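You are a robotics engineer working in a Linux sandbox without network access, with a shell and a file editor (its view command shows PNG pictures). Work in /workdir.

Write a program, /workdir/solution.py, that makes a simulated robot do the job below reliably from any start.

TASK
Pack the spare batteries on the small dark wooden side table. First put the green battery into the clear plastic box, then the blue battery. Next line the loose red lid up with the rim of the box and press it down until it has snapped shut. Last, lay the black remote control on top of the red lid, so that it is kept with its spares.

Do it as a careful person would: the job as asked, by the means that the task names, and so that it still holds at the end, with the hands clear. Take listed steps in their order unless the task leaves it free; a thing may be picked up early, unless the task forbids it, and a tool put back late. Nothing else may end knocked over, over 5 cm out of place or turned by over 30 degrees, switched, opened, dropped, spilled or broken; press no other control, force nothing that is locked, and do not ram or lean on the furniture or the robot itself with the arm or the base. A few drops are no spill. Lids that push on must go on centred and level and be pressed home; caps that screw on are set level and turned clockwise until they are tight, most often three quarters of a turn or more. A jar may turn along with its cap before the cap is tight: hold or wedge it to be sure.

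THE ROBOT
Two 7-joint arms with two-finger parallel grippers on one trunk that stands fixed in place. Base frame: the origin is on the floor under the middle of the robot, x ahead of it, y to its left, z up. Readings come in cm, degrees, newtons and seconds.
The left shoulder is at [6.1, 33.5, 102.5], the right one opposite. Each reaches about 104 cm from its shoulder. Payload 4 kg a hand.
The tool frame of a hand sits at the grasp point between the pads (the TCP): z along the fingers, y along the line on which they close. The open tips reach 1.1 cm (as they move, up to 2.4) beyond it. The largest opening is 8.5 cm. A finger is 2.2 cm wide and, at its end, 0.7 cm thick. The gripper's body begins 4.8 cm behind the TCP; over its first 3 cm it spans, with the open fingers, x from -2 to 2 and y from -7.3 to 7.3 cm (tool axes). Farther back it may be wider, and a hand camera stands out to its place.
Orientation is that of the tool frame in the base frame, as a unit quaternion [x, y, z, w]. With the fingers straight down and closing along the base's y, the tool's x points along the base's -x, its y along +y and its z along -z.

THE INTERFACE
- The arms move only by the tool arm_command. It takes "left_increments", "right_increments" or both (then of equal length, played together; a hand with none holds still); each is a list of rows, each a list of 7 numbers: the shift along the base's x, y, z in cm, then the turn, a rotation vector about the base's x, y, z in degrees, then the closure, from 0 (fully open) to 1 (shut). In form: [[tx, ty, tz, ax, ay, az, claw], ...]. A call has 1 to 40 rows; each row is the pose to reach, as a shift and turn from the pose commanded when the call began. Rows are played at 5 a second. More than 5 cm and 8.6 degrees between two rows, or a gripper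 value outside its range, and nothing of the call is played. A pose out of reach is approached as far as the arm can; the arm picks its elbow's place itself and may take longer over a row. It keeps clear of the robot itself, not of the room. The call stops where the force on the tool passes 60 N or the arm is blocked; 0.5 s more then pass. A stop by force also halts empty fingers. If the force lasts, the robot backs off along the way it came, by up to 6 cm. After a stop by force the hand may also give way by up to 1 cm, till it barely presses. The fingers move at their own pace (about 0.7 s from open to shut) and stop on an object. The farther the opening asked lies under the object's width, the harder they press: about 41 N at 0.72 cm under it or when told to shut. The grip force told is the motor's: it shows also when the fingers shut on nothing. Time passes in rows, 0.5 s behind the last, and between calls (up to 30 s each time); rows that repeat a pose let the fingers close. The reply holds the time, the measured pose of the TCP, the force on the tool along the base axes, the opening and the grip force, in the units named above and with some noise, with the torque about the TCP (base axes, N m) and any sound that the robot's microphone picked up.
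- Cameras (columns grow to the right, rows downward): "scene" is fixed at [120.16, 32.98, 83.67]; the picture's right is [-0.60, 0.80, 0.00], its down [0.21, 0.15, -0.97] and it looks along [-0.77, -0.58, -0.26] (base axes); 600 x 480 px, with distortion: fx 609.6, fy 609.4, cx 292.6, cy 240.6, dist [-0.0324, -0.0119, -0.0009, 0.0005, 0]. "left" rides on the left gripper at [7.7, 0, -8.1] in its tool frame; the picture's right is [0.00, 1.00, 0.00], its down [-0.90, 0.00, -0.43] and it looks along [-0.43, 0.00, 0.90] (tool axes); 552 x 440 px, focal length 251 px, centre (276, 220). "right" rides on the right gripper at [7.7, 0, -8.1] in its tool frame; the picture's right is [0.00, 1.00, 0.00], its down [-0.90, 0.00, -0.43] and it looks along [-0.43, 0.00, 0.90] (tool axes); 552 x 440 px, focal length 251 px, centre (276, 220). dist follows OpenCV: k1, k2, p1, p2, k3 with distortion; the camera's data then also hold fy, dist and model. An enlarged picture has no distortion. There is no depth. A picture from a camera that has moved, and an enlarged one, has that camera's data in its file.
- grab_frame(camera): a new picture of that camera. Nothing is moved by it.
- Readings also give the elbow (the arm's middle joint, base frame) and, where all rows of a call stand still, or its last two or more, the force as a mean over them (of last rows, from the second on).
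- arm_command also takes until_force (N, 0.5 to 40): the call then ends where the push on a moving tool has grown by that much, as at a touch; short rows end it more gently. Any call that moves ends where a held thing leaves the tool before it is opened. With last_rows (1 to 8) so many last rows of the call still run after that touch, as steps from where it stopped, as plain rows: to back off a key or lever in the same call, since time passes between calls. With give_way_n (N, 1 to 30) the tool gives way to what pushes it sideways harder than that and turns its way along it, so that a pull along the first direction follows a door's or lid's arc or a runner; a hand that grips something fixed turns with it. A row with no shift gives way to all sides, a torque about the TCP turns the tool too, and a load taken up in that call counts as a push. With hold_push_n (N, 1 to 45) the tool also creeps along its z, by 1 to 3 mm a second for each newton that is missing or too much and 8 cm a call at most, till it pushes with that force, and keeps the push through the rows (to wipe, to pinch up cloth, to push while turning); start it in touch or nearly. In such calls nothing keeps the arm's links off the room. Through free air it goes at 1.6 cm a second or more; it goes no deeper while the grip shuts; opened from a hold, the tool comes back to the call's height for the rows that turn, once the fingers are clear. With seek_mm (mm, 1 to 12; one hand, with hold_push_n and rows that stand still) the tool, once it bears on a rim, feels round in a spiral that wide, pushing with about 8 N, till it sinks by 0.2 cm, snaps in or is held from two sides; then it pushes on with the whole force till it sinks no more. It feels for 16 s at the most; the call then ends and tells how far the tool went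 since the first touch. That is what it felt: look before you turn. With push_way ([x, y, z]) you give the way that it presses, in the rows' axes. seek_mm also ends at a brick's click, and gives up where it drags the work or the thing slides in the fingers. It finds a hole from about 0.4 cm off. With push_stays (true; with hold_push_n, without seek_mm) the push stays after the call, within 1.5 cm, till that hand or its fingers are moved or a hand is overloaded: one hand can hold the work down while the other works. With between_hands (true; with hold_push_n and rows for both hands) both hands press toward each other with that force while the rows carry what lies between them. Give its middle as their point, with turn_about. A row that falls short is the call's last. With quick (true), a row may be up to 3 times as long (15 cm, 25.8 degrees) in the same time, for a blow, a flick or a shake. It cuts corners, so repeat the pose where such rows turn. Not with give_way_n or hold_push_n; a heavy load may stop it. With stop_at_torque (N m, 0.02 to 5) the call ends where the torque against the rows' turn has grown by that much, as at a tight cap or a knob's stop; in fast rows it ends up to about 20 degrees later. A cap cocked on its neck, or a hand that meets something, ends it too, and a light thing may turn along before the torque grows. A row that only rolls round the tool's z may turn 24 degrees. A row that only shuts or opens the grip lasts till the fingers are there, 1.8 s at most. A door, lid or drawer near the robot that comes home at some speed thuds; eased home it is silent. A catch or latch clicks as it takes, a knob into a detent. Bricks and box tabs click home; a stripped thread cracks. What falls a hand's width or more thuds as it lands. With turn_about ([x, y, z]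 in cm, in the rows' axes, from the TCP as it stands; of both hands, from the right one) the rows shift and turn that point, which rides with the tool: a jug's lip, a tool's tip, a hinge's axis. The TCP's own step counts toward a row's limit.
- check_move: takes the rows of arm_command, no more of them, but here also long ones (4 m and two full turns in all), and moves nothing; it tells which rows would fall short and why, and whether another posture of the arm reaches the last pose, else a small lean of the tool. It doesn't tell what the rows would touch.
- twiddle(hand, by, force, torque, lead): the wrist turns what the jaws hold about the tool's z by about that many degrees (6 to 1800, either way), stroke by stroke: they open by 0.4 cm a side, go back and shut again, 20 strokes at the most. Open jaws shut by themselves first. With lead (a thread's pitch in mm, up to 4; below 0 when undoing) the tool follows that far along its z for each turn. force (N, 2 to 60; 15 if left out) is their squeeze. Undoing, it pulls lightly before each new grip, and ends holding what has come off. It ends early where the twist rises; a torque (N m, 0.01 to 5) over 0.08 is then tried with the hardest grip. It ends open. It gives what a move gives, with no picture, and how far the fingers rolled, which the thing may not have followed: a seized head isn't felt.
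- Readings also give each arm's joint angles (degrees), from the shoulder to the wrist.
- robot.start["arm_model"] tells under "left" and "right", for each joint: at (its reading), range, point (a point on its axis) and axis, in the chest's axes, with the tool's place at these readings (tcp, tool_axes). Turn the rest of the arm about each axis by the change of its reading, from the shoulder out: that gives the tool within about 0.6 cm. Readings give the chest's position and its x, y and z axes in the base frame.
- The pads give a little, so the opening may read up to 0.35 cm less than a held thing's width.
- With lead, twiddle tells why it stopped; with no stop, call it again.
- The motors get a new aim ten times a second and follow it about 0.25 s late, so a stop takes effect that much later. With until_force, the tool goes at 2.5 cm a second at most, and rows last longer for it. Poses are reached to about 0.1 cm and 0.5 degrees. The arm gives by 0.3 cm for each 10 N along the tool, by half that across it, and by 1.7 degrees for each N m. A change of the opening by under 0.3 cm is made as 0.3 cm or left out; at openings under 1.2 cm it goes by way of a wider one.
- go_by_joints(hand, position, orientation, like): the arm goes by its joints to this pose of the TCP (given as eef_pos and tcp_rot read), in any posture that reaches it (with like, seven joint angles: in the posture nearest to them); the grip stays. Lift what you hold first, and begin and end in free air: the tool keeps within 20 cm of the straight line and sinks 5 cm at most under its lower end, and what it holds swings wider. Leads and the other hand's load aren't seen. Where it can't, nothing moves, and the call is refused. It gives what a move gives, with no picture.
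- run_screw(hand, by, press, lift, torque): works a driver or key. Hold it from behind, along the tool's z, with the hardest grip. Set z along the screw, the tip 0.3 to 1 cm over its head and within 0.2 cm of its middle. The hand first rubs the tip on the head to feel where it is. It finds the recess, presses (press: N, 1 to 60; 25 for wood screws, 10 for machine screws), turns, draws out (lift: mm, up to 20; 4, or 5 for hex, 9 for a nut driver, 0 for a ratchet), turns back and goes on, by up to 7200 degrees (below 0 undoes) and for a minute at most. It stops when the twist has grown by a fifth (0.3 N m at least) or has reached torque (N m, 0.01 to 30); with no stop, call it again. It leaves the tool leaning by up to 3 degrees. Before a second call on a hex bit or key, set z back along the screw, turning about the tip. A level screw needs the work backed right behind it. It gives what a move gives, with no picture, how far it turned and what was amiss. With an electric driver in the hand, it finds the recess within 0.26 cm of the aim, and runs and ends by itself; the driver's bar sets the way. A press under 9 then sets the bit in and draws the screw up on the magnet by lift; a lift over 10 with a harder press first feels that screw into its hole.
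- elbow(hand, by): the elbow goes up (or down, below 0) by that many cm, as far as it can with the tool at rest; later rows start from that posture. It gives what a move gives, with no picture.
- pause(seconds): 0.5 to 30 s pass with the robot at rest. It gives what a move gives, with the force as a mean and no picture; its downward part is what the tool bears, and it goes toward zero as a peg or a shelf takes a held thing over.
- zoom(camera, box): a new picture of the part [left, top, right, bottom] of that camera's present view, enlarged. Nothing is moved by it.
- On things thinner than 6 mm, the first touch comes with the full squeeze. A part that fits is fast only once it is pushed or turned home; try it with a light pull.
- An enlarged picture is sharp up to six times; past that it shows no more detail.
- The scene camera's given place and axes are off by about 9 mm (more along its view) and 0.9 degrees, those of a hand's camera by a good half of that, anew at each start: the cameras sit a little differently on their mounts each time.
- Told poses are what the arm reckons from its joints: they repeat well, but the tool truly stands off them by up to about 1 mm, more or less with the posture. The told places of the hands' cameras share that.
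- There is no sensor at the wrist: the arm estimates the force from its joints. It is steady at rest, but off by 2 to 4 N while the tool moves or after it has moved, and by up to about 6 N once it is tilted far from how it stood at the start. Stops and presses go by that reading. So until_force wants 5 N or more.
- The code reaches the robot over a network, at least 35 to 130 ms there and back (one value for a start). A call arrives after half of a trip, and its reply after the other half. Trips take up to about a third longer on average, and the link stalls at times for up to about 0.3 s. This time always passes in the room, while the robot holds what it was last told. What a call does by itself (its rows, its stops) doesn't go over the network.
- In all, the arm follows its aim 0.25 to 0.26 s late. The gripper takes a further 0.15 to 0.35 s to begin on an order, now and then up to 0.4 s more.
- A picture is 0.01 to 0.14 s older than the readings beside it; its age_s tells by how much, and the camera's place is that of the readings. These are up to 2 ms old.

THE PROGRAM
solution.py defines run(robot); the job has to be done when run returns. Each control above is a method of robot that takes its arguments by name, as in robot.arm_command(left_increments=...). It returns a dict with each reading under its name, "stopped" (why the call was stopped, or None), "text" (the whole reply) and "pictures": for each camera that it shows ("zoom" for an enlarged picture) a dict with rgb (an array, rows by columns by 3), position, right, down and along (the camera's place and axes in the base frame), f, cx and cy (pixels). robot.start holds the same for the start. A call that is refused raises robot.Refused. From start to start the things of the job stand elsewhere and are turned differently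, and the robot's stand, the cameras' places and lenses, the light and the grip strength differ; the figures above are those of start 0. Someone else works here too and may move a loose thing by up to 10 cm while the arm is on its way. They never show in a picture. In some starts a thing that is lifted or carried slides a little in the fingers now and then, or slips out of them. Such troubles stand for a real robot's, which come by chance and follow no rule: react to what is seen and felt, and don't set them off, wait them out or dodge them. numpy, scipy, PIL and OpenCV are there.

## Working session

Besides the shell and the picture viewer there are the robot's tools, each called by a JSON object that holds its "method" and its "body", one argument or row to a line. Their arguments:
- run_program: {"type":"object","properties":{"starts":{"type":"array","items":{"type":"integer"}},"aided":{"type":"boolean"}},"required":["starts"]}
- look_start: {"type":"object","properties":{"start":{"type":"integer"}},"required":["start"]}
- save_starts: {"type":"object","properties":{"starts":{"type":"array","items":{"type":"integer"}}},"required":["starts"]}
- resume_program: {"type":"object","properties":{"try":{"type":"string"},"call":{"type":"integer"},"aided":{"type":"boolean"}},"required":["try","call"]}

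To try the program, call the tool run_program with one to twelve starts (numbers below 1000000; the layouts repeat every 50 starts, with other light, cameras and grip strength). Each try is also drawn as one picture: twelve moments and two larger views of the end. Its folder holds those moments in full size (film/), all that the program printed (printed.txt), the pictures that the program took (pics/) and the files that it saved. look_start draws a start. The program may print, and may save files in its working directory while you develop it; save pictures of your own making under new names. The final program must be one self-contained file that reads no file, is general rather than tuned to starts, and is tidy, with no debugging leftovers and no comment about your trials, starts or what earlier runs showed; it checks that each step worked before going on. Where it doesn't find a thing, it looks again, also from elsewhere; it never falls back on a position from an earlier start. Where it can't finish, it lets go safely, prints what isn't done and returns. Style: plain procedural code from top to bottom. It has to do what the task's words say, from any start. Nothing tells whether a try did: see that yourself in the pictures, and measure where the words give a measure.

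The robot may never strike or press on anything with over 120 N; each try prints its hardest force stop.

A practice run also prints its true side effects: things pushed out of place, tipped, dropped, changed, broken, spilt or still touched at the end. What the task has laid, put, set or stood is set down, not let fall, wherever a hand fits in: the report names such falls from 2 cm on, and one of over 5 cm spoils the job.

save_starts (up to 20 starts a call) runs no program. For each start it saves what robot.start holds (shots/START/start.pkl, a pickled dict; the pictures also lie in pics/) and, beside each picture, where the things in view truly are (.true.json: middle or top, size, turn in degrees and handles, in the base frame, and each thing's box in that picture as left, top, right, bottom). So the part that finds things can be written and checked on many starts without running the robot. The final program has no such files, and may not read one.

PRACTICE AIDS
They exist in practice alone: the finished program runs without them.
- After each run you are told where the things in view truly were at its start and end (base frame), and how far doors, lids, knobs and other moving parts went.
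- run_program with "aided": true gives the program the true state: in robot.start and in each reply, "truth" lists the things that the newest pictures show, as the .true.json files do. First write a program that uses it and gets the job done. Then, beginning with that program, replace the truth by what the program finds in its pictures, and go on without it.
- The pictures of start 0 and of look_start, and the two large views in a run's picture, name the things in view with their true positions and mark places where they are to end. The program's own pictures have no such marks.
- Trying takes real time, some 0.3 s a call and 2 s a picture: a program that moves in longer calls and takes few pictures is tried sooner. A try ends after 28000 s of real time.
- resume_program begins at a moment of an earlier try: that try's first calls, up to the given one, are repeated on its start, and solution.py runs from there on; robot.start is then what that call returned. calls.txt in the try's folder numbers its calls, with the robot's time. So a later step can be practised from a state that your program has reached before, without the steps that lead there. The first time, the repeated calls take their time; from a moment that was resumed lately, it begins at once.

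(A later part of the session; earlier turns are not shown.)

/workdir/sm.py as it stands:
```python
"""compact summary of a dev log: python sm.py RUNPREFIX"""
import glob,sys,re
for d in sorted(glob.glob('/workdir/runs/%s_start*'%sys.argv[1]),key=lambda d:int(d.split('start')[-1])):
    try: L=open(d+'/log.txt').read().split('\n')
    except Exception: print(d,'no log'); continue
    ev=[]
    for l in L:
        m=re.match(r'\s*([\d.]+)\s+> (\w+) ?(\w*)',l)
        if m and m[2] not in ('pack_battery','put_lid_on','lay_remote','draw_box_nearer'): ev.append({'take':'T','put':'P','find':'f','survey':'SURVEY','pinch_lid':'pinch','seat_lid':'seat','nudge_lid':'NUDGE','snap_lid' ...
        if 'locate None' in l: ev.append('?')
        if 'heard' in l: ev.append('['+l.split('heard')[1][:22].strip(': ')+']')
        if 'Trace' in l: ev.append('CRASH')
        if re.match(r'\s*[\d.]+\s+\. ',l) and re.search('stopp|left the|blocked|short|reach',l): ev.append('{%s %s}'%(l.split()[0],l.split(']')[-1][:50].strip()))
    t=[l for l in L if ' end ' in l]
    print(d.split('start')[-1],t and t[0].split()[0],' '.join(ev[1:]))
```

{"method": "run_program", "body": {
  "starts": [10,8,11,12,13,14,15,16,17,19,20,21],
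  "aided": true
}}

```text
start 10: the program ran to its end; ended at 176 s after 105 calls; force stops 0; side effects: none; picture: runs/025_start10/film.png
truly, at the start (base frame, cm): rechargeable battery middle [69.0, 0.6, 47.7], turned -138.0 degrees; food box middle [71.0, -27.0, 50.0], turned -164.0 degrees; rechargeable battery middle [64.0, -13.3, 47.7], turned -87.0 degrees; disc player remote middle [55.9, -1.7, 47.9], turned 38.0 degrees; lid middle [54.5, -25.1, 48.3], turned -90.0 degrees; disc player remote stop button middle [54.2, 2.3, 49.0], slid to -0.0 (shut 0.0, open 0.2); disc player remote eject button middle [51.0, 2.9, 49.0], slid to -0.0 (shut 0.0, open 0.2); disc player remote play button middle [52.5, 1.0, 49.0], slid to -0.0 (shut 0.0, open 0.2); coaster middle [77.0, -8.1, 47.2], turned -90.0 degrees
truly, at the end (base frame, cm): rechargeable battery middle [73.0, -26.9, 48.1], turned -163.0 degrees; food box middle [71.0, -27.4, 50.0], turned -164.0 degrees; rechargeable battery middle [69.0, -27.9, 48.1], turned -164.0 degrees; disc player remote middle [71.0, -27.4, 54.7], turned -73.0 degrees; lid middle [71.0, -27.4, 52.9], turned 16.0 degrees; disc player remote play button middle [74.7, -25.1, 55.8], slid to -0.0 (shut 0.0, open 0.2); disc player remote eject button middle [77.0, -24.4, 55.8], slid to -0.0 (shut 0.0, open 0.2); disc player remote stop button middle [75.3, -27.2, 55.8], slid to -0.0 (shut 0.0, open 0.2); coaster middle [77.0, -8.1, 47.2], turned -90.0 degrees
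truly, parts that move: disc player remote stop button slides from 0 (shut) to 2 (open) mm: -0 at the start, -0 to -0 on the way, -0 at the end; disc player remote eject button slides from 0 (shut) to 2 (open) mm: -0 at the start, -0 to -0 on the way, -0 at the end; disc player remote play button slides from 0 (shut) to 2 (open) mm: -0 at the start, -0 to -0 on the way, -0 at the end
Done: both batteries are in the shut box and the remote lies on its lid.

start 8: the program ran to its end; ended at 179 s after 104 calls; force stops 0; side effects: none; picture: runs/025_start8/film.png
truly, at the start (base frame, cm): rechargeable battery middle [64.5, -4.5, 47.7], turned 0.0 degrees; food box middle [69.5, -25.5, 50.0], turned -108.0 degrees; rechargeable battery middle [61.0, -11.5, 47.7], turned -90.0 degrees; disc player remote middle [52.8, -1.5, 47.9], turned 99.0 degrees; lid middle [49.5, -23.5, 48.8], turned -90.0 degrees; disc player remote eject button middle [46.4, -3.6, 49.0], slid to -0.0 (shut 0.0, open 0.2); disc player remote play button middle [48.8, -3.2, 49.0], slid to -0.0 (shut 0.0, open 0.2); disc player remote stop button middle [48.5, -1.0, 49.0], slid to -0.0 (shut 0.0, open 0.2); grey cushion middle [17.1, -53.0, 52.3]; coaster middle [72.0, -6.5, 47.2], turned -90.0 degrees
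truly, at the end (base frame, cm): rechargeable battery middle [70.3, -23.6, 48.1], turned -107.0 degrees; food box middle [69.8, -25.6, 50.0], turned -108.0 degrees; rechargeable battery middle [69.1, -27.6, 48.1], turned -106.0 degrees; disc player remote middle [69.9, -25.4, 54.7], turned 163.0 degrees; lid middle [69.8, -25.6, 52.9], turned -108.0 degrees; disc player remote stop button middle [67.6, -29.1, 55.8], slid to -0.0 (shut 0.0, open 0.2); disc player remote play button middle [69.7, -29.8, 55.8], slid to -0.0 (shut 0.0, open 0.2); disc player remote eject button middle [69.0, -32.1, 55.8], slid to -0.0 (shut 0.0, open 0.2); coaster middle [72.0, -6.5, 47.2], turned -90.0 degrees
truly, parts that move: disc player remote eject button slides from 0 (shut) to 2 (open) mm: -0 at the start, -0 to -0 on the way, -0 at the end; disc player remote play button slides from 0 (shut) to 2 (open) mm: -0 at the start, -0 to -0 on the way, -0 at the end; disc player remote stop button slides from 0 (shut) to 2 (open) mm: -0 at the start, -0 to -0 on the way, -0 at the end
Done: both batteries are in the shut box and the remote lies on its lid.

start 11: the program ran to its end; ended at 176 s after 109 calls; force stops 0; side effects: none; picture: runs/025_start11/film.png
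truly, at the start (base frame, cm): rechargeable battery middle [72.6, 4.8, 47.7], turned 39.0 degrees; food box middle [65.7, -21.3, 50.0], turned -62.0 degrees; rechargeable battery middle [58.2, -4.8, 47.7], turned 170.0 degrees; disc player remote middle [49.4, 1.9, 47.9], turned -8.0 degrees; lid middle [49.5, -21.3, 48.3], turned -90.0 degrees; disc player remote eject button middle [49.3, 8.6, 49.0], slid to -0.0 (shut 0.0, open 0.2); disc player remote stop button middle [51.1, 5.9, 49.0], slid to -0.0 (shut 0.0, open 0.2); disc player remote play button middle [48.9, 6.2, 49.0], slid to -0.0 (shut 0.0, open 0.2); coaster middle [72.0, -4.3, 47.2], turned -90.0 degrees
truly, at the end (base frame, cm): rechargeable battery middle [64.6, -22.0, 48.1], turned 28.0 degrees; food box middle [66.0, -21.1, 50.0], turned -62.0 degrees; rechargeable battery middle [67.3, -20.5, 48.1], turned -151.0 degrees; disc player remote middle [65.9, -21.1, 54.7], turned 29.0 degrees; lid middle [66.0, -21.1, 52.9], turned -62.0 degrees; disc player remote play button middle [62.9, -18.0, 55.8], slid to -0.0 (shut 0.0, open 0.2); disc player remote eject button middle [61.7, -15.9, 55.8], slid to -0.0 (shut 0.0, open 0.2); disc player remote stop button middle [64.8, -16.9, 55.8], slid to -0.0 (shut 0.0, open 0.2); coaster middle [72.0, -4.3, 47.2], turned -90.0 degrees
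truly, parts that move: disc player remote eject button slides from 0 (shut) to 2 (open) mm: -0 at the start, -0 to -0 on the way, -0 at the end; disc player remote stop button slides from 0 (shut) to 2 (open) mm: -0 at the start, -0 to -0 on the way, -0 at the end; disc player remote play button slides from 0 (shut) to 2 (open) mm: -0 at the start, -0 to -0 on the way, -0 at the end
Done: both batteries are in the shut box and the remote lies on its lid.

start 12: the program ran to its end; ended at 194 s after 116 calls; force stops 0; side effects: none; picture: runs/025_start12/film.png
truly, at the start (base frame, cm): rechargeable battery middle [64.5, 0.8, 47.7], turned 0.0 degrees; food box middle [69.7, -21.8, 50.0], turned 26.0 degrees; rechargeable battery middle [55.7, -6.0, 47.7], turned 106.0 degrees; disc player remote middle [52.1, 4.6, 47.9], turned -109.0 degrees; lid middle [49.5, -18.2, 48.8], turned -90.0 degrees; disc player remote eject button middle [58.7, 3.4, 49.0], slid to -0.0 (shut 0.0, open 0.2); disc player remote play button middle [56.4, 4.2, 49.0], slid to -0.0 (shut 0.0, open 0.2); disc player remote stop button middle [55.7, 2.2, 49.0], slid to -0.0 (shut 0.0, open 0.2); coaster middle [72.0, -1.2, 47.2], turned -90.0 degrees
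truly, at the end (base frame, cm): rechargeable battery middle [67.6, -22.4, 48.1], turned 26.0 degrees; food box middle [69.5, -21.5, 50.0], turned 25.0 degrees; rechargeable battery middle [71.6, -21.1, 48.1], turned 25.0 degrees; disc player remote middle [69.4, -21.4, 54.7], turned -64.0 degrees; lid middle [69.5, -21.5, 52.9], turned -155.0 degrees; disc player remote play button middle [72.8, -18.6, 55.8], slid to -0.0 (shut 0.0, open 0.2); disc player remote stop button middle [73.7, -20.6, 55.8], slid to -0.0 (shut 0.0, open 0.2); disc player remote eject button middle [74.9, -17.6, 55.8], slid to -0.0 (shut 0.0, open 0.2); coaster middle [72.0, -1.2, 47.2], turned -90.0 degrees
truly, parts that move: disc player remote eject button slides from 0 (shut) to 2 (open) mm: -0 at the start, -0 to -0 on the way, -0 at the end; disc player remote play button slides from 0 (shut) to 2 (open) mm: -0 at the start, -0 to -0 on the way, -0 at the end; disc player remote stop button slides from 0 (shut) to 2 (open) mm: -0 at the start, -0 to -0 on the way, -0 at the end
Done: both batteries are in the shut box and the remote lies on its lid.

start 13: the program ran to its end; ended at 183 s after 110 calls; force stops 0; side effects: none; picture: runs/025_start13/film.png
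truly, at the start (base frame, cm): rechargeable battery middle [74.0, -1.0, 47.7], turned 0.0 degrees; food box middle [77.0, -22.4, 50.0], turned -139.0 degrees; rechargeable battery middle [70.5, -8.0, 47.7], turned -90.0 degrees; disc player remote middle [60.6, -1.9, 47.9], turned 100.0 degrees; lid middle [59.0, -20.0, 48.8], turned -90.0 degrees; grey cushion middle [22.1, -53.0, 52.3]; disc player remote stop button middle [56.3, -1.5, 49.0], slid to -0.0 (shut 0.0, open 0.2); disc player remote play button middle [56.7, -3.7, 49.0], slid to -0.0 (shut 0.0, open 0.2); disc player remote eject button middle [54.3, -4.1, 49.0], slid to -0.0 (shut 0.0, open 0.2)
truly, at the end (base frame, cm): rechargeable battery middle [75.2, -23.4, 48.1], turned -138.0 degrees; food box middle [76.5, -22.1, 50.0], turned -139.0 degrees; rechargeable battery middle [78.1, -20.7, 48.1], turned -138.0 degrees; disc player remote middle [76.3, -21.9, 54.7], turned 131.0 degrees; lid middle [76.5, -22.1, 52.9], turned -139.0 degrees; disc player remote stop button middle [72.4, -23.8, 55.8], slid to -0.0 (shut 0.0, open 0.2); disc player remote play button middle [73.9, -25.5, 55.8], slid to -0.0 (shut 0.0, open 0.2); disc player remote eject button middle [72.1, -27.1, 55.8], slid to -0.0 (shut 0.0, open 0.2); coaster middle [81.5, -3.0, 47.2], turned -90.0 degrees
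truly, parts that move: disc player remote stop button slides from 0 (shut) to 2 (open) mm: -0 at the start, -0 to -0 on the way, -0 at the end; disc player remote play button slides from 0 (shut) to 2 (open) mm: -0 at the start, -0 to -0 on the way, -0 at the end; disc player remote eject button slides from 0 (shut) to 2 (open) mm: -0 at the start, -0 to -0 on the way, -0 at the end
Done: both batteries are in the shut box and the remote lies on its lid.

start 14: the program ran to its end; ended at 185 s after 104 calls; force stops 0; side effects: none; picture: runs/025_start14/film.png
truly, at the start (base frame, cm): rechargeable battery middle [69.5, 6.4, 47.7], turned 0.0 degrees; food box middle [74.5, -20.7, 50.0], turned 116.0 degrees; rechargeable battery middle [58.4, -0.4, 47.7], turned 130.0 degrees; disc player remote middle [58.0, 5.4, 47.9], turned -90.0 degrees; lid middle [54.5, -12.6, 48.8], turned -90.0 degrees; disc player remote play button middle [62.2, 6.5, 49.0], slid to -0.0 (shut 0.0, open 0.2); disc player remote stop button middle [62.2, 4.3, 49.0], slid to -0.0 (shut 0.0, open 0.2); disc player remote eject button middle [64.6, 6.5, 49.0], slid to -0.0 (shut 0.0, open 0.2); coaster middle [77.0, 4.4, 47.2], turned -90.0 degrees; grey cushion middle [22.1, -48.0, 52.3]
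truly, at the end (base frame, cm): rechargeable battery middle [76.3, -19.9, 48.1], turned 26.0 degrees; food box middle [74.8, -20.5, 50.0], turned 116.0 degrees; rechargeable battery middle [75.5, -24.0, 48.1], turned -42.0 degrees; disc player remote middle [74.8, -20.4, 54.7], turned -154.0 degrees; lid middle [74.8, -20.5, 52.9], turned -64.0 degrees; disc player remote play button middle [77.6, -23.7, 55.8], slid to -0.0 (shut 0.0, open 0.2); disc player remote stop button middle [75.6, -24.7, 55.8], slid to -0.0 (shut 0.0, open 0.2); disc player remote eject button middle [78.7, -25.9, 55.8], slid to -0.0 (shut 0.0, open 0.2); coaster middle [77.0, 4.4, 47.2], turned -90.0 degrees
truly, parts that move: disc player remote play button slides from 0 (shut) to 2 (open) mm: -0 at the start, -0 to -0 on the way, -0 at the end; disc player remote stop button slides from 0 (shut) to 2 (open) mm: -0 at the start, -0 to -0 on the way, -0 at the end; disc player remote eject button slides from 0 (shut) to 2 (open) mm: -0 at the start, -0 to -0 on the way, -0 at the end
Done: both batteries are in the shut box and the remote lies on its lid.

start 15: the program ran to its end; ended at 210 s after 133 calls; force stops 0; side effects: none; picture: runs/025_start15/film.png
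truly, at the start (base frame, cm): rechargeable battery middle [73.1, 4.0, 47.7], turned 0.0 degrees; food box middle [72.0, -17.5, 50.0], turned 85.0 degrees; rechargeable battery middle [69.6, -3.0, 47.7], turned -90.0 degrees; disc player remote middle [61.6, 3.0, 47.9], turned -90.0 degrees; lid middle [58.1, -15.0, 48.8], turned -90.0 degrees; disc player remote play button middle [65.8, 4.1, 49.0], slid to -0.0 (shut 0.0, open 0.2); disc player remote eject button middle [68.2, 4.1, 49.0], slid to -0.0 (shut 0.0, open 0.2); disc player remote stop button middle [65.8, 1.9, 49.0], slid to -0.0 (shut 0.0, open 0.2); coaster middle [80.6, 2.0, 47.2], turned -90.0 degrees
truly, at the end (base frame, cm): rechargeable battery middle [74.3, -17.9, 48.1], turned -6.0 degrees; food box middle [72.4, -17.7, 50.0], turned 85.0 degrees; rechargeable battery middle [71.5, -17.7, 48.1], turned -5.0 degrees; disc player remote middle [72.2, -18.0, 54.7], turned -5.0 degrees; lid middle [72.4, -17.7, 52.9], turned -95.0 degrees; disc player remote play button middle [71.5, -13.7, 55.8], slid to -0.0 (shut 0.0, open 0.2); disc player remote eject button middle [71.7, -11.3, 55.8], slid to -0.0 (shut 0.0, open 0.2); disc player remote stop button middle [73.7, -13.9, 55.8], slid to -0.0 (shut 0.0, open 0.2); coaster middle [80.6, 2.0, 47.2], turned -90.0 degrees
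truly, parts that move: disc player remote play button slides from 0 (shut) to 2 (open) mm: -0 at the start, -0 to -0 on the way, -0 at the end; disc player remote eject button slides from 0 (shut) to 2 (open) mm: -0 at the start, -0 to -0 on the way, -0 at the end; disc player remote stop button slides from 0 (shut) to 2 (open) mm: -0 at the start, -0 to -0 on the way, -0 at the end
Done: both batteries are in the shut box and the remote lies on its lid.

start 16: the program ran to its end; ended at 198 s after 128 calls; force stops 0; side effects: food box/cap on the floor; picture: runs/025_start16/film.png
truly, at the start (base frame, cm): rechargeable battery middle [65.9, 4.0, 47.7], turned 0.0 degrees; food box middle [68.7, -16.8, 50.0], turned -143.0 degrees; rechargeable battery middle [58.8, -3.3, 47.7], turned 19.0 degrees; disc player remote middle [54.4, 3.0, 47.9], turned -90.0 degrees; lid middle [50.9, -15.0, 48.8], turned -90.0 degrees; disc player remote eject button middle [61.0, 4.1, 49.0], slid to -0.0 (shut 0.0, open 0.2); disc player remote play button middle [58.6, 4.1, 49.0], slid to -0.0 (shut 0.0, open 0.2); disc player remote stop button middle [58.6, 1.9, 49.0], slid to -0.0 (shut 0.0, open 0.2); coaster middle [73.4, 2.0, 47.2], turned -90.0 degrees
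truly, at the end (base frame, cm): rechargeable battery middle [67.7, -15.5, 48.1], turned -52.0 degrees; food box middle [68.8, -16.9, 50.0], turned -142.0 degrees; rechargeable battery middle [67.6, -18.7, 48.8], turned 42.0 degrees; disc player remote middle [54.4, 3.0, 47.9], turned -90.0 degrees; lid middle [114.2, 4.2, 1.8], turned -131.0 degrees; disc player remote stop button middle [58.6, 1.9, 49.0], slid to -0.0 (shut 0.0, open 0.2); disc player remote eject button middle [61.0, 4.1, 49.0], slid to -0.0 (shut 0.0, open 0.2); disc player remote play button middle [58.6, 4.1, 49.0], slid to -0.0 (shut 0.0, open 0.2); coaster middle [73.4, 2.0, 47.2], turned -90.0 degrees
truly, parts that move: disc player remote eject button slides from 0 (shut) to 2 (open) mm: -0 at the start, -0 to -0 on the way, -0 at the end; disc player remote play button slides from 0 (shut) to 2 (open) mm: -0 at the start, -0 to -0 on the way, -0 at the end; disc player remote stop button slides from 0 (shut) to 2 (open) mm: -0 at the start, -0 to -0 on the way, -0 at the end
Stopped: I can't find the lid. Not done: put the lid on the box; press the lid shut; lay the remote on the lid.

start 17: the program ran to its end; ended at 167 s after 98 calls; force stops 0; side effects: food box/cap on the floor; picture: runs/025_start17/film.png
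truly, at the start (base frame, cm): rechargeable battery middle [68.5, 4.8, 47.7], turned 37.0 degrees; food box middle [74.8, -22.9, 50.0], turned 3.0 degrees; rechargeable battery middle [66.4, -13.0, 47.7], turned 148.0 degrees; disc player remote middle [56.3, -2.1, 47.9], turned -57.0 degrees; lid middle [54.5, -20.5, 48.3], turned -90.0 degrees; disc player remote eject button middle [61.3, 2.4, 49.0], slid to -0.0 (shut 0.0, open 0.2); disc player remote play button middle [59.2, 1.1, 49.0], slid to -0.0 (shut 0.0, open 0.2); disc player remote stop button middle [60.4, -0.8, 49.0], slid to -0.0 (shut 0.0, open 0.2)
truly, at the end (base frame, cm): rechargeable battery middle [75.2, -23.9, 48.1], turned 95.0 degrees; food box middle [74.8, -22.9, 50.0], turned 3.0 degrees; rechargeable battery middle [75.3, -21.2, 48.1], turned 92.0 degrees; disc player remote middle [56.3, -2.1, 47.9], turned -57.0 degrees; lid middle [81.1, -93.8, 1.8], turned 46.0 degrees; coaster middle [77.0, -3.4, 47.2], turned -90.0 degrees; disc player remote stop button middle [60.4, -0.8, 49.0], slid to -0.0 (shut 0.0, open 0.2); disc player remote play button middle [59.2, 1.1, 49.0], slid to -0.0 (shut 0.0, open 0.2); disc player remote eject button middle [61.3, 2.4, 49.0], slid to -0.0 (shut 0.0, open 0.2)
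truly, parts that move: disc player remote eject button slides from 0 (shut) to 2 (open) mm: -0 at the start, -0 to -0 on the way, -0 at the end; disc player remote play button slides from 0 (shut) to 2 (open) mm: -0 at the start, -0 to -0 on the way, -0 at the end; disc player remote stop button slides from 0 (shut) to 2 (open) mm: -0 at the start, -0 to -0 on the way, -0 at the end
Stopped: I can't find the lid. Not done: put the lid on the box; press the lid shut; lay the remote on the lid.

start 19: the program ran to its end; ended at 172 s after 104 calls; force stops 0; side effects: none; picture: runs/025_start19/film.png
truly, at the start (base frame, cm): rechargeable battery middle [69.5, -4.6, 47.7], turned 0.0 degrees; food box middle [68.4, -26.8, 50.0], turned 81.0 degrees; rechargeable battery middle [63.7, -13.6, 47.7], turned -115.0 degrees; disc player remote middle [58.4, -2.3, 47.9], turned -54.0 degrees; lid middle [54.5, -23.6, 48.8], turned -90.0 degrees; disc player remote play button middle [61.2, 1.0, 49.0], slid to -0.0 (shut 0.0, open 0.2); disc player remote eject button middle [63.1, 2.4, 49.0], slid to -0.0 (shut 0.0, open 0.2); disc player remote stop button middle [62.5, -0.8, 49.0], slid to -0.0 (shut 0.0, open 0.2); coaster middle [77.0, -6.6, 47.2], turned -90.0 degrees; grey cushion middle [22.1, -53.0, 52.3]
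truly, at the end (base frame, cm): rechargeable battery middle [69.1, -24.9, 48.1], turned -98.0 degrees; food box middle [68.8, -26.8, 50.0], turned 81.0 degrees; rechargeable battery middle [68.6, -28.9, 48.1], turned -99.0 degrees; disc player remote middle [68.7, -26.8, 54.7], turned -10.0 degrees; lid middle [68.8, -26.8, 52.9], turned -99.0 degrees; disc player remote play button middle [68.3, -22.5, 55.8], slid to -0.0 (shut 0.0, open 0.2); disc player remote stop button middle [70.5, -22.8, 55.8], slid to -0.0 (shut 0.0, open 0.2); disc player remote eject button middle [68.7, -20.1, 55.8], slid to -0.0 (shut 0.0, open 0.2); coaster middle [77.0, -6.6, 47.2], turned -90.0 degrees
truly, parts that move: disc player remote play button slides from 0 (shut) to 2 (open) mm: -0 at the start, -0 to -0 on the way, -0 at the end; disc player remote eject button slides from 0 (shut) to 2 (open) mm: -0 at the start, -0 to -0 on the way, -0 at the end; disc player remote stop button slides from 0 (shut) to 2 (open) mm: -0 at the start, -0 to -0 on the way, -0 at the end
Done: both batteries are in the shut box and the remote lies on its lid.

start 20: the program ran to its end; ended at 172 s after 105 calls; force stops 0; side effects: none; picture: runs/025_start20/film.png
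truly, at the start (base frame, cm): rechargeable battery middle [78.3, 4.0, 47.7], turned 0.0 degrees; food box middle [80.4, -18.3, 50.0], turned 109.0 degrees; rechargeable battery middle [74.8, -3.0, 47.7], turned -90.0 degrees; disc player remote middle [66.8, 3.0, 47.9], turned -90.0 degrees; lid middle [63.3, -15.0, 48.8], turned -90.0 degrees; disc player remote play button middle [71.0, 4.1, 49.0], slid to -0.0 (shut 0.0, open 0.2); grey cushion middle [27.1, -48.0, 52.3]; disc player remote stop button middle [71.0, 1.9, 49.0], slid to -0.0 (shut 0.0, open 0.2); disc player remote eject button middle [73.4, 4.1, 49.0], slid to -0.0 (shut 0.0, open 0.2)
truly, at the end (base frame, cm): rechargeable battery middle [83.1, -17.6, 48.1], turned 15.0 degrees; food box middle [81.0, -18.2, 50.0], turned 108.0 degrees; rechargeable battery middle [80.0, -16.6, 48.8], turned -67.0 degrees; disc player remote middle [80.3, -18.5, 54.7], turned -154.0 degrees; lid middle [81.0, -18.2, 52.9], turned -72.0 degrees; disc player remote play button middle [83.1, -21.8, 55.8], slid to -0.0 (shut 0.0, open 0.2); disc player remote stop button middle [81.1, -22.7, 55.8], slid to -0.0 (shut 0.0, open 0.2); disc player remote eject button middle [84.2, -23.9, 55.8], slid to -0.0 (shut 0.0, open 0.2); coaster middle [85.8, 2.0, 47.2], turned -90.0 degrees
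truly, parts that move: disc player remote play button slides from 0 (shut) to 2 (open) mm: -0 at the start, -0 to -0 on the way, -0 at the end; disc player remote stop button slides from 0 (shut) to 2 (open) mm: -0 at the start, -0 to -0 on the way, -0 at the end; disc player remote eject button slides from 0 (shut) to 2 (open) mm: -0 at the start, -0 to -0 on the way, -0 at the end
Done: both batteries are in the shut box and the remote lies on its lid.

start 21: the program ran to its end; ended at 177 s after 104 calls; force stops 0; side effects: none; picture: runs/025_start21/film.png
truly, at the start (base frame, cm): rechargeable battery middle [71.2, -1.0, 47.7], turned 0.0 degrees; food box middle [74.4, -18.8, 50.0], turned 24.0 degrees; rechargeable battery middle [67.1, -30.9, 47.7], turned 150.0 degrees; disc player remote middle [59.7, -2.0, 47.9], turned -90.0 degrees; lid middle [56.2, -20.0, 48.8], turned -90.0 degrees; disc player remote play button middle [63.9, -0.9, 49.0], slid to -0.0 (shut 0.0, open 0.2); disc player remote stop button middle [63.9, -3.1, 49.0], slid to -0.0 (shut 0.0, open 0.2); disc player remote eject button middle [66.3, -0.9, 49.0], slid to -0.0 (shut 0.0, open 0.2); grey cushion middle [27.1, -53.0, 52.3]; coaster middle [78.7, -3.0, 47.2], turned -90.0 degrees
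truly, at the end (base frame, cm): rechargeable battery middle [75.0, -19.4, 48.1], turned -62.0 degrees; food box middle [75.0, -20.5, 50.0], turned 29.0 degrees; rechargeable battery middle [74.1, -22.0, 48.9], turned -160.0 degrees; disc player remote middle [74.8, -20.2, 54.7], turned -60.0 degrees; lid middle [75.0, -20.5, 52.9], turned -151.0 degrees; disc player remote play button middle [77.9, -17.2, 55.8], slid to -0.0 (shut 0.0, open 0.2); disc player remote stop button middle [79.0, -19.1, 55.8], slid to -0.0 (shut 0.0, open 0.2); disc player remote eject button middle [80.0, -16.0, 55.8], slid to -0.0 (shut 0.0, open 0.2); coaster middle [78.7, -3.0, 47.2], turned -90.0 degrees
truly, parts that move: disc player remote play button slides from 0 (shut) to 2 (open) mm: -0 at the start, -0 to -0 on the way, -0 at the end; disc player remote stop button slides from 0 (shut) to 2 (open) mm: -0 at the start, -0 to -0 on the way, -0 at the end; disc player remote eject button slides from 0 (shut) to 2 (open) mm: -0 at the start, -0 to -0 on the way, -0 at the end
Done: both batteries are in the shut box and the remote lies on its lid.
```

```bash
cd /workdir && python sm.py 025; for s in 16 17; do echo == $s; sed -n '/> put_lid_on/,/> survey/p' runs/025_start$s/log.txt | sed 's/  */ /g' | cut -c1-170; done
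```

```text
8 178.5 Tg Pbo fg Tbl Pbo fbl fl pinch seat fl snap [snap] Tr Pl fr
10 175.7 Tg Pbo fg Tbl Pbo fbl fl pinch seat fl snap [snap] Tr Pl fr
11 175.7 Tg Pbo fg Tbl Pbo fbl fl pinch seat fl snap [snap] Tr Pl fr
12 193.5 Tg Pbo fg Tbl Pbo fbl fl pinch {109.0 stopped in row 5 (right hand): the held thing lef} fl pinch seat fl snap [snap] Tr Pl fr
13 183.4 Tg Pbo fg Tbl Pbo fbl fl pinch seat ? fbo fl snap [snap] Tr Pl fr
14 185.2 Tg Pbo fg Tbl Pbo fbl ? fl pinch seat fl snap [snap] Tr Pl fr
15 209.8 Tg Pbo fg Tbl Pbo fbl fl pinch {108.2 stopped in row 4 (right hand): the held thing lef} fl pinch {124.5 stopped in row 6 (right hand): the held thing lef} fl pinch seat fl snap [snap] Tr Pl fr
16 197.5 Tg Pbo fg Tbl Pbo fbl fl pinch fl pinch seat ? fbo ? fbo ? fbo {149.8 stopped in row 6 (right hand): the held thing lef} fl [thud] ? ? ? ? SURVEY ? ? ? ? SURVEY ? ? ? ? SURVEY ? ? ? ? LEAVE
17 166.5 Tg Pbo fg Tbl Pbo fbl fl pinch seat {117.7 stopped in row 18 (right hand): the held thing le} fl [thud] ? ? ? ? SURVEY ? ? ? ? SURVEY ? ? ? ? SURVEY ? ? ? ? LEAVE
19 172.1 Tg Pbo fg Tbl Pbo fbl fl pinch seat fl snap [snap] Tr Pl fr
20 171.6 Tg Pbo fg Tbl Pbo fbl fl pinch seat fl snap [snap] Tr Pl fr
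21 177.1 Tg Pbo fg ? ? Tbl Pbo fbl ? ? fl pinch seat fl snap [snap] Tr Pl fr
== 16
 92.3 > put_lid_on
 92.3 > find lid
 95.1 . 10 [ 44.07 -15.06 63.44] [107.8 19.7 -0.1] F [3 2 0] w 8.48 j [ 29 106 -21 23 -94]
 97.0 . 6 [ 56.51 -11.08 63.34] [107.8 19.7 0. ] F [1 0 3] w 8.48 j [ 33 78 -19 42 -95]
 97.0 < locate lid [ 50.94 -14.94 49.74] yaw 90.4 tilt 0.4 m 1.00 ERR [0.04 0.06 0.09] 0.4 (tilt 0) (0.2s)
 97.0 < locate box [ 68.85 -16.73 53.14] yaw 37.9 tilt 0.0 m 1.00 ERR [0.05 0.17 0.04] -0.1 (tilt 0) (0.1s)
 97.0 > pinch_lid
 97.0 < plan_pinch cost 1.60 [ 50.06 -22.84 51.81] [-180. -4. 0.] open 2.6 (0.1s)
 100.6 . 13 [ 50.2 -22.81 56.82] [-179.5 -3.9 -0.1] F [1 1 1] w 2.65 j [ -5 96 11 19 -21]
 100.6 < locate lid [ 50.88 -15.03 49.76] yaw 90.1 tilt 0.3 m 1.00 ERR [-0.02 -0.03 0.11] 0.1 (tilt 0) (0.1s)
 101.6 . 1 [ 49.9 -22.92 56.82] [179.9 -3.9 -0.1] F [1 0 3] w 2.65 j [ -5 97 11 19 -22]
 103.9 . 9 [ 49.95 -22.95 52.47] [-180. -3.9 -0.1] F [ 2 -2 1] w 2.65 j [ -4 94 11 16 -22]
 106.1 . 7 [ 50. -22.94 51.76] [179.9 -3.9 -0.1] F [ 0 -2 2] w 2.65 j [ -4 93 11 16 -22] TOUCH
 106.8 . 1 [ 50. -22.94 51.75] [-180. -3.9 -0.1] F [-1 -2 4] w 2.65 j [ -4 93 11 16 -22]
 108.0 . 1 [ 50.19 -22.91 52.15] [179.9 -3.6 0.2] F [ 0 0 10] w 0.68 j [ -4 93 11 16 -22]
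 109.5 . 1 [ 50.21 -22.92 52.07] [179.8 -3.6 0.2] F [0 0 0] w 2.59 j [ -4 93 11 16 -22]
 111.0 . 5 [ 49.94 -22.89 59.1 ] [-179.9 -3.8 0.3] F [0 0 0] w 2.59 j [ -4 98 10 21 -21]
 111.0 > find lid
 112.6 . 5 [ 53.54 -21.6 63.23] [-179.9 -0.2 -0.1] F [0 0 0] w 8.53 j [ -5 96 10 23 -22]
 114.4 . 6 [51.01 -8.17 63.43] [160. 20.4 0. ] F [ 1 -1 1] w 8.53 j [ 22 104 -10 6 -56]
 114.4 < locate lid [ 51.08 -15.09 49.82] yaw 90.6 tilt 0.2 m 1.00 ERR [0.08 0.01 0.17] 0.6 (tilt 0) (0.2s)
 114.4 < locate box [ 68.81 -16.85 53.15] yaw 38.2 tilt 0.0 m 0.98 ERR [0.01 0.05 0.05] 0.2 (tilt 0) (0.2s)
 114.4 > pinch_lid
 114.4 < plan_pinch cost 1.32 [ 50.24 -23. 51.89] [-179. -4. 0.] open 2.6 (0.1s)
 117.1 . 8 [ 50.24 -22.99 56.93] [-179.4 -4.4 -0. ] F [ 0 -2 1] w 2.59 j [ -5 96 12 20 -21]
 117.1 < locate lid [ 51.04 -15.11 49.82] yaw 90.5 tilt 0.1 m 1.00 ERR [ 0.04 -0.01 0.17] 0.5 (tilt 0) (0.1s)
 118.0 . 1 [ 50.25 -22.99 56.85] [-179.4 -4.2 -0. ] F [-1 -2 2] w 2.59 j [ -5 96 12 20 -21]
 120.4 . 9 [ 50.1 -23.1 52.52] [-179.4 -3.8 -0.2] F [ 1 -2 3] w 2.59 j [ -4 94 12 16 -21]
 122.3 . 7 [ 50.16 -23.07 51.73] [-179.4 -3.8 -0.4] F [ 0 -2 7] w 2.59 j [ -4 93 12 16 -21]
 123.1 . 1 [ 50.16 -23.05 51.71] [-179.4 -3.8 -0.4] F [-1 -2 9] w 2.59 j [ -4 93 12 16 -21]
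 124.4 . 1 [ 50.38 -22.99 51.81] [-179.2 -3.3 -0.1] F [ 1 -2 8] w 1.27 j [ -4 93 12 16 -21]
 126.1 . 6 [ 50.07 -23.03 59.1 ] [-179.5 -3.7 -0. ] F [ 2 -1 2] w 1.24 j [ -5 98 11 20 -21]
 126.1 > seat_lid
 129.1 . 12 [ 59.84 -18.27 59.36] [128.3 3. 0.1] F [-2 -2 2] w 1.24 j [ 8 81 -10 30 -62]
 129.1 < locate None (0.2s)
 129.1 > find box
 131.6 . 6 [ 62.44 -19.15 66.81] [128.2 20.1 -0.2] F [ 3 -1 2] w 1.24 j [ 25 85 -6 29 -74]
 134.1 . 9 [ 72.56 -11.18 66.82] [128.5 19.7 -0. ] F [ 1 -1 0] w 1.24 j [ 26 48 -7 54 -77]
 134.1 < locate box [ 68.69 -16.9 53.01] yaw 38.0 tilt 0.0 m 0.92 ERR [-0.11 -0. -0.09] 0.0 (tilt 0) (0.1s)
 137.0 . 11 [ 59.93 -18.45 59.16] [125.9 3.1 0.3] F [1 0 1] w 1.24 j [ 10 80 -14 30 -61]
 137.0 < locate None (0.2s)
 137.0 > find box
 139.6 . 6 [ 62.08 -18.95 66.71] [126.4 19.8 0.2] F [1 1 0] w 1.24 j [ 27 84 -10 31 -73]
 142.5 . 9 [ 72.66 -11.25 66.66] [126. 19.9 -0. ] F [ 0 -1 1] w 1.24 j [ 29 46 -10 55 -78]
 142.5 < locate box [ 68.68 -16.96 52.94] yaw 38.0 tilt 0.0 m 0.92 ERR [-0.12 -0.06 -0.16] 0.0 (tilt 0) (0.1s)
 145.9 . 11 [ 60.06 -18.66 59.22] [126.3 2.3 0.2] F [ 0 -1 0] w 1.19 j [ 11 80 -16 31 -58]
 145.9 < locate None (0.2s)
 145.9 > find box
 148.0 . 6 [ 62.16 -18.98 66.58] [126.4 19.8 0.2] F [ 2 -1 0] w 1.19 j [ 28 84 -12 31 -71]
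 149.8 . 9 [ 70.64 -12.85 66.5 ] [126.4 19.8 0.3] F [0 1 3] w 0.73 j [ 30 55 -12 50 -76] stopped in row 6 (right hand): the held thing left the tool; the commanded pose i
 149.8 < locate box [ 68.83 -16.81 53.08] yaw 38.2 tilt 0.0 m 0.92 ERR [ 0.03 0.09 -0.02] 0.2 (tilt 0) (0.1s)
 149.8 > find lid
 151.6 . 3 [ 71.18 -11.43 63.42] [126.2 20.2 0.1] F [2 0 0] w 8.53 j [ 30 50 -12 51 -78] heard: thud
 153.9 . 8 [77.13 -2.5 63.39] [166.2 20.1 -0.1] F [ 1 -2 3] w 8.53 j [ 19 37 -6 46 -44]
 153.9 < locate None (0.1s)
 153.9 < locate None (0.1s)
 153.9 < locate None (0.1s)
 153.9 < locate None (0.1s)
 153.9 > survey
== 17
 95.0 > put_lid_on
 95.0 > find lid
 98.3 . 12 [ 47.58 -21.06 62.74] [112.9 19.6 -0.1] F [-1 1 -1] w 8.48 j [ 28 108 -24 16 -79]
 100.2 . 6 [ 59.61 -15.91 62.81] [113.1 20.1 -0. ] F [ 0 0 -2] w 8.48 j [ 34 80 -22 38 -83]
 100.2 < locate lid [ 54.5 -20.47 49.2 ] yaw 89.8 tilt 3.4 m 1.00 ERR [-0. 0.03 0.05] -0.2 (tilt 4) (0.2s)
 100.2 < locate box [ 74.82 -23. 53.21] yaw 3.2 tilt 0.0 m 0.95 ERR [ 0.02 -0.1 0.11] 0.2 (tilt 0) (0.1s)
 100.2 > pinch_lid
 100.2 < plan_pinch cost 1.54 [ 54.53 -12.69 51.65] [180. 0. -3.] open 2.6 (0.1s)
 103.7 . 12 [ 54.5 -12.97 56.62] [179.9 0.1 -3.2] F [-1 0 -1] w 2.56 j [ -4 87 2 22 -21]
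 103.7 < locate lid [ 54.55 -20.51 49.19] yaw 89.6 tilt 3.9 m 1.00 ERR [ 0.05 -0.01 0.04] -0.4 (tilt 4) (0.1s)
 104.7 . 1 [ 54.64 -13.1 56.61] [179.4 0.1 -3.2] F [-1 2 -2] w 2.56 j [ -4 87 2 22 -22]
 107.0 . 9 [ 54.6 -12.7 52.39] [179.4 0.1 -3.2] F [-2 0 0] w 2.56 j [ -4 83 2 20 -22]
 109.2 . 7 [ 54.62 -12.69 51.69] [179.4 0.1 -3.1] F [-1 0 1] w 2.56 j [ -4 82 2 19 -22] TOUCH
 110.0 . 1 [ 54.62 -12.69 51.68] [179.4 0.1 -3.1] F [-1 -1 3] w 2.6 j [ -4 82 2 19 -22]
 111.8 . 1 [ 54.68 -12.65 51.75] [179.4 0.2 -3.4] F [-1 -1 2] w 1.2 j [ -4 83 2 19 -21]
 113.5 . 6 [ 54.59 -12.71 59.33] [179.4 -0.2 -3.5] F [-1 -1 -1] w 1.2 j [ -4 88 1 24 -21]
 113.5 > seat_lid
 117.7 . 18 [ 67.07 -25.91 59.45] [-86.6 -6.7 0.2] F [-1 2 -1] w 0.48 j [-19 62 36 48 62] stopped in row 18 (right hand): the held thing left the tool; the commanded pose
 117.7 > find lid
 120.1 . 9 [ 78.96 -31.37 63.49] [-126.4 20. -0.2] F [-1 0 -1] w 8.48 j [-31 45 17 47 56] heard: thud
 122.0 . 6 [ 68.32 -23.52 63.5 ] [-126.5 20. 0.2] F [-3 -1 0] w 8.48 j [-25 79 18 22 44]
 122.0 < locate None (0.1s)
 122.0 < locate None (0.1s)
 122.0 < locate None (0.1s)
 122.0 < locate None (0.1s)
 122.0 > survey
```

View /workdir/runs/025_start17/film.png

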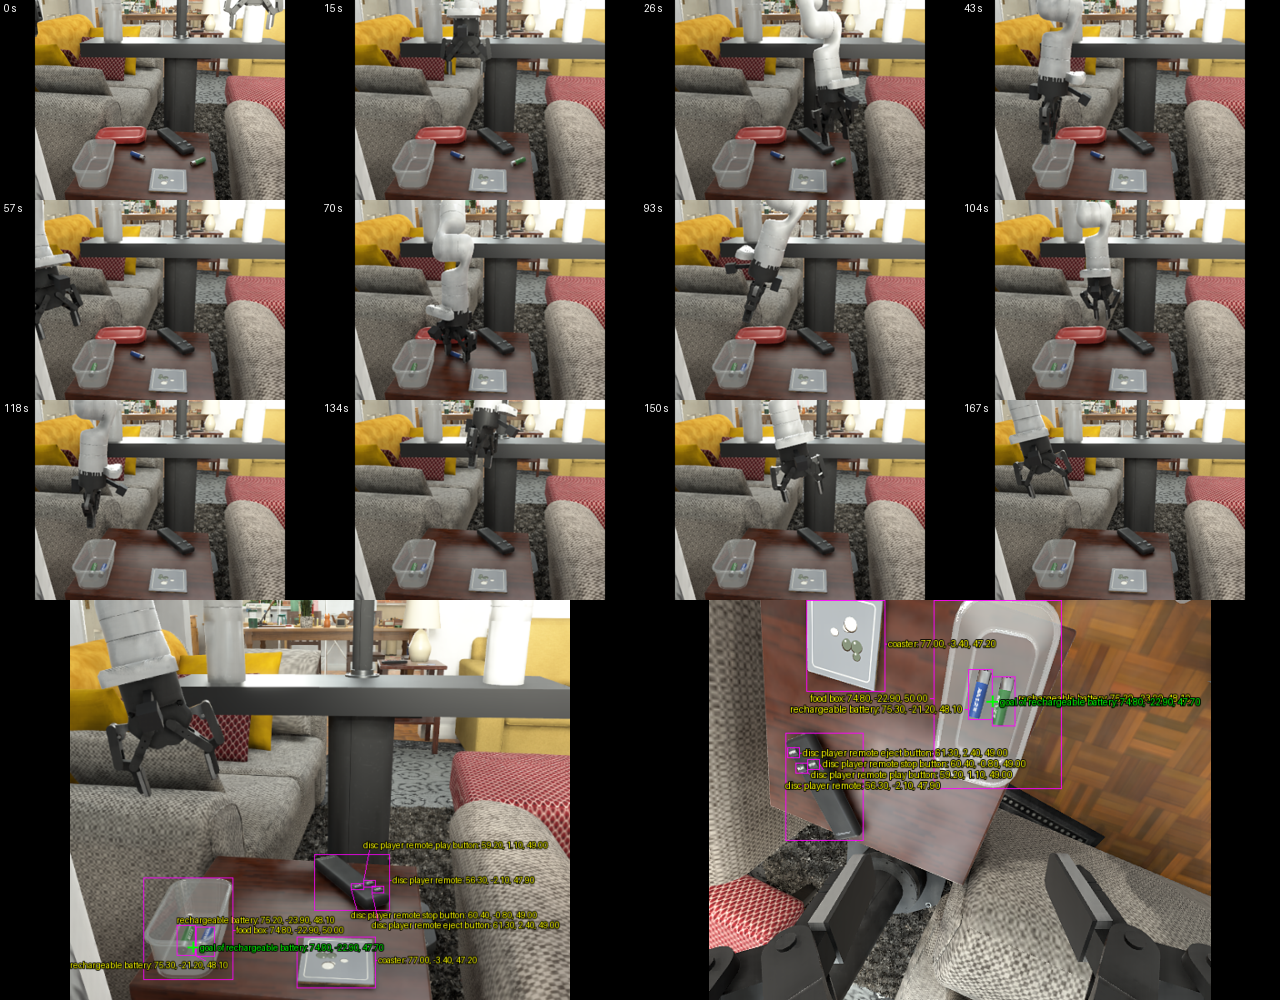

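```bash
cd /workdir && python rv.py 025_start16:129.1,134.1:box 025_start17:100.2:box:lid; ls runs/025_start17/ runs/025_start17/film
```

```text
runs/025_start17/:
calls.txt
film
film.png
log.txt
pics
printed.txt
solution.py
views.pkl

runs/025_start17/film:
00_0s.png
01_15s.png
02_26s.png
03_43s.png
04_57s.png
05_70s.png
06_93s.png
07_104s.png
08_118s.png
09_134s.png
10_150s.png
11_167s.png
```

View /workdir/pics/b.png

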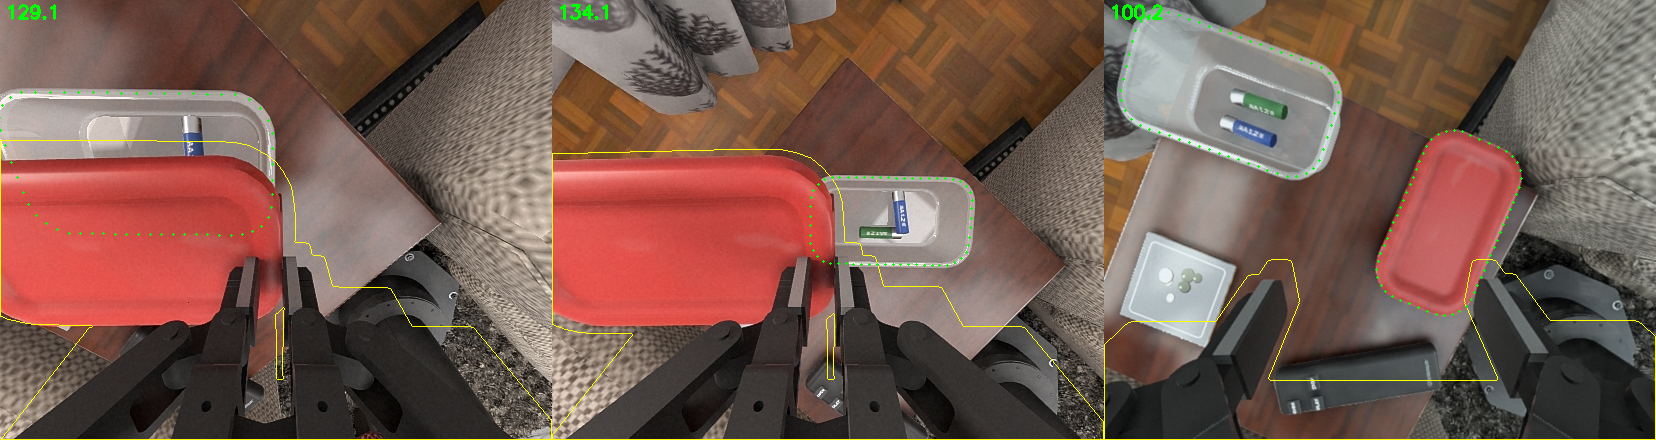

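```bash
cd /workdir && for s in 16 20 21 14; do echo == $s; sed -n '/> pack_battery green/,/> put_lid_on/p' runs/025_start$s/log.txt | grep "plan_\|TOUCH\|locate green\|locate blue\|None\|stopped" | sed 's/  */ /g;s/ j \[[^]]*\]//;s/ERR.*//' | cut -c1-110; done
```

```text
== 16
 20.8 < plan_grip cost 1.83 [65.79 4.14 49.74] [-180. 10. 0.] open 6.4 (0.2s)
 26.0 < locate green [65.98 3.98 48.7 ] yaw 90.0 tilt 0.0 m 1.00 
 32.4 . 13 [65.8 3.98 49.02] [-179.9 9.9 0.2] F [ 1 -1 1] w 6.45 TOUCH
 36.2 < plan_into_box cost 1.26 [ 68.17 -15.99 49.8 ] [128. -8. 0.] open 5.7 (0.8s)
 49.5 . 22 [ 68.09 -15.93 49.88] [127.4 -8.2 -0. ] F [ 1 -2 0] w 5.0 TOUCH
 56.1 < locate green [ 67.68 -15.47 49.2 ] yaw 37.4 tilt 0.0 m 0.99 
 56.1 < plan_grip cost 1.69 [58.84 -3.24 50.02] [110. 0. 0.] open 2.8 (0.1s)
 58.8 < locate blue [58.78 -3.08 48.85] yaw 108.2 tilt 0.0 m 1.00 
 65.2 . 13 [58.73 -3.14 49.42] [107.8 -0.1 -0.1] F [ 0 -2 3] w 2.75 TOUCH
 69.2 < plan_into_box cost 5.11 [ 67.96 -18.66 49.95] [128. 0. 7.] open 2.1 (6.5s)
 86.0 . 22 [ 67.99 -18.51 51.38] [127.6 -0.3 6.9] F [ 3 -2 3] w 1.4 TOUCH
 92.3 < locate blue [ 67.67 -18.71 49.83] yaw 131.4 tilt 0.0 m 0.94 
== 20
 22.9 < plan_grip cost 3.54 [77.46 4.23 50.74] [-180. 30. -4.] open 6.4 (0.0s)
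 27.9 < locate green [78.29 3.95 48.91] yaw 90.6 tilt 0.0 m 1.00 
 39.0 < plan_into_box cost 1.69 [ 82.11 -17.76 50.78] [-161. 24. 0.] open 5.7 (0.1s)
 51.8 . 22 [ 81.85 -18.01 50.69] [-160.4 23.9 0.1] F [-2 -1 1] w 4.99 TOUCH
 58.2 < locate green [ 82.48 -17.83 49.52] yaw 107.6 tilt 0.0 m 0.79 
 58.2 < plan_grip cost 2.28 [74.56 -2.86 50.09] [-179. 20. 0.] open 2.8 (0.0s)
 60.6 < locate blue [74.72 -3.06 48.44] yaw 1.0 tilt 0.0 m 1.00 
 66.9 . 13 [74.17 -3.01 49.71] [-178.7 20. 0.4] F [-2 0 1] w 2.79 TOUCH
 70.8 < plan_into_box cost 9.09 [ 79.15 -17.17 50.64] [-161. 16. -7.] open 2.1 (2.2s)
 83.2 . 22 [ 79.26 -17.11 51.89] [-160.4 16.5 -6.7] F [-2 1 0] w 1.41 TOUCH
 89.5 < locate blue [ 79.66 -16.79 49.97] yaw 25.0 tilt 0.0 m 0.81 
== 21
 20.9 < plan_grip cost 2.05 [70.91 -0.66 49.69] [-180. 15. 0.] open 6.4 (0.1s)
 26.1 < locate green [71.16 -0.81 48.51] yaw 89.1 tilt 0.0 m 1.00 
 32.7 . 13 [70.98 -0.84 48.96] [179.2 14.9 -0.1] F [1 0 1] w 6.44 TOUCH
 37.1 < plan_into_box cost 2.17 [ 74.23 -17.63 50.08] [114. -8. -7.] open 5.7 (1.0s)
 50.9 . 22 [ 74.29 -17.74 50.08] [113. -8.2 -6.8] F [ 0 -1 2] w 5.01 TOUCH
 57.8 < locate green [ 74.41 -17.54 49.06] yaw 23.0 tilt 0.0 m 0.61 
 57.8 < locate green [ 74.41 -17.54 49.17] yaw 23.2 tilt 0.0 m 0.64 
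 57.8 < locate None (0.1s)
 57.8 < locate None (0.1s)
 57.8 < plan_grip cost 1.97 [ 66.83 -30.99 49.52] [59. 0. 0.] open 2.8 (0.1s)
 61.8 < locate blue [ 67.12 -30.76 48.37] yaw 59.1 tilt 0.0 m 0.83 
 67.8 . 13 [ 67.25 -30.81 49.35] [59.1 0.1 0.2] F [2 0 2] w 2.77 TOUCH
 71.7 < plan_into_box cost 6.88 [ 73.64 -20.67 50.45] [114. 16. 0.] open 2.1 (4.3s)
 86.5 . 22 [ 73.7 -20.51 51.82] [113.3 16. 0.1] F [ 0 -1 0] w 1.4 TOUCH
 92.9 < locate blue [ 74. -21.69 49.59] yaw 107.2 tilt 0.0 m 0.71 
 92.9 < locate blue [ 73.92 -21.37 49.47] yaw 106.7 tilt 0.0 m 0.68 
 92.9 < locate None (0.1s)
 92.9 < locate None (0.1s)
== 14
 24.6 < plan_grip cost 2.36 [69.22 6.8 49.98] [180. 20. 0.] open 6.4 (0.1s)
 29.5 < locate green [69.52 6.37 48.66] yaw 89.8 tilt 0.0 m 1.00 
 37.2 . 13 [69.17 6.34 49.04] [179.8 19.9 -0. ] F [0 0 1] w 6.42 TOUCH
 41.8 < plan_into_box cost 1.57 [ 75.85 -20.16 50.06] [-154. 16. 0.] open 5.7 (0.4s)
 55.9 . 22 [ 75.71 -20.19 49.91] [-154.4 16.2 -0.1] F [2 1 1] w 5.02 TOUCH
 62.9 < locate green [ 75.92 -20.11 49.19] yaw 115.5 tilt 0.0 m 0.94 
 62.9 < plan_grip cost 1.68 [58.34 -0.35 49.25] [-140. 0. 0.] open 2.8 (0.1s)
 66.0 < locate blue [58.06 -0.77 48.08] yaw 40.3 tilt 0.0 m 1.00 
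 71.6 . 13 [58.05 -0.8 49.37] [-139.7 -0.4 -0. ] F [0 0 0] w 2.85 TOUCH
 75.7 < plan_into_box cost 10.08 [ 74.45 -22.77 49.91] [-154. 0. 7.] open 2.1 (3.5s)
 90.7 . 22 [ 74.44 -22.79 51.32] [-154.1 0.1 7.1] F [ 0 0 -1] w 1.41 TOUCH
 97.4 < locate blue [ 74.9 -23.22 49.28] yaw 26.3 tilt 0.0 m 0.67 
 97.4 < locate blue [ 74.84 -23.17 49.03] yaw 28.1 tilt 0.0 m 0.68 
 97.4 < locate blue [ 74.66 -23.41 49.71] yaw 25.9 tilt 0.0 m 0.64 
 97.4 < locate None (0.1s)
```

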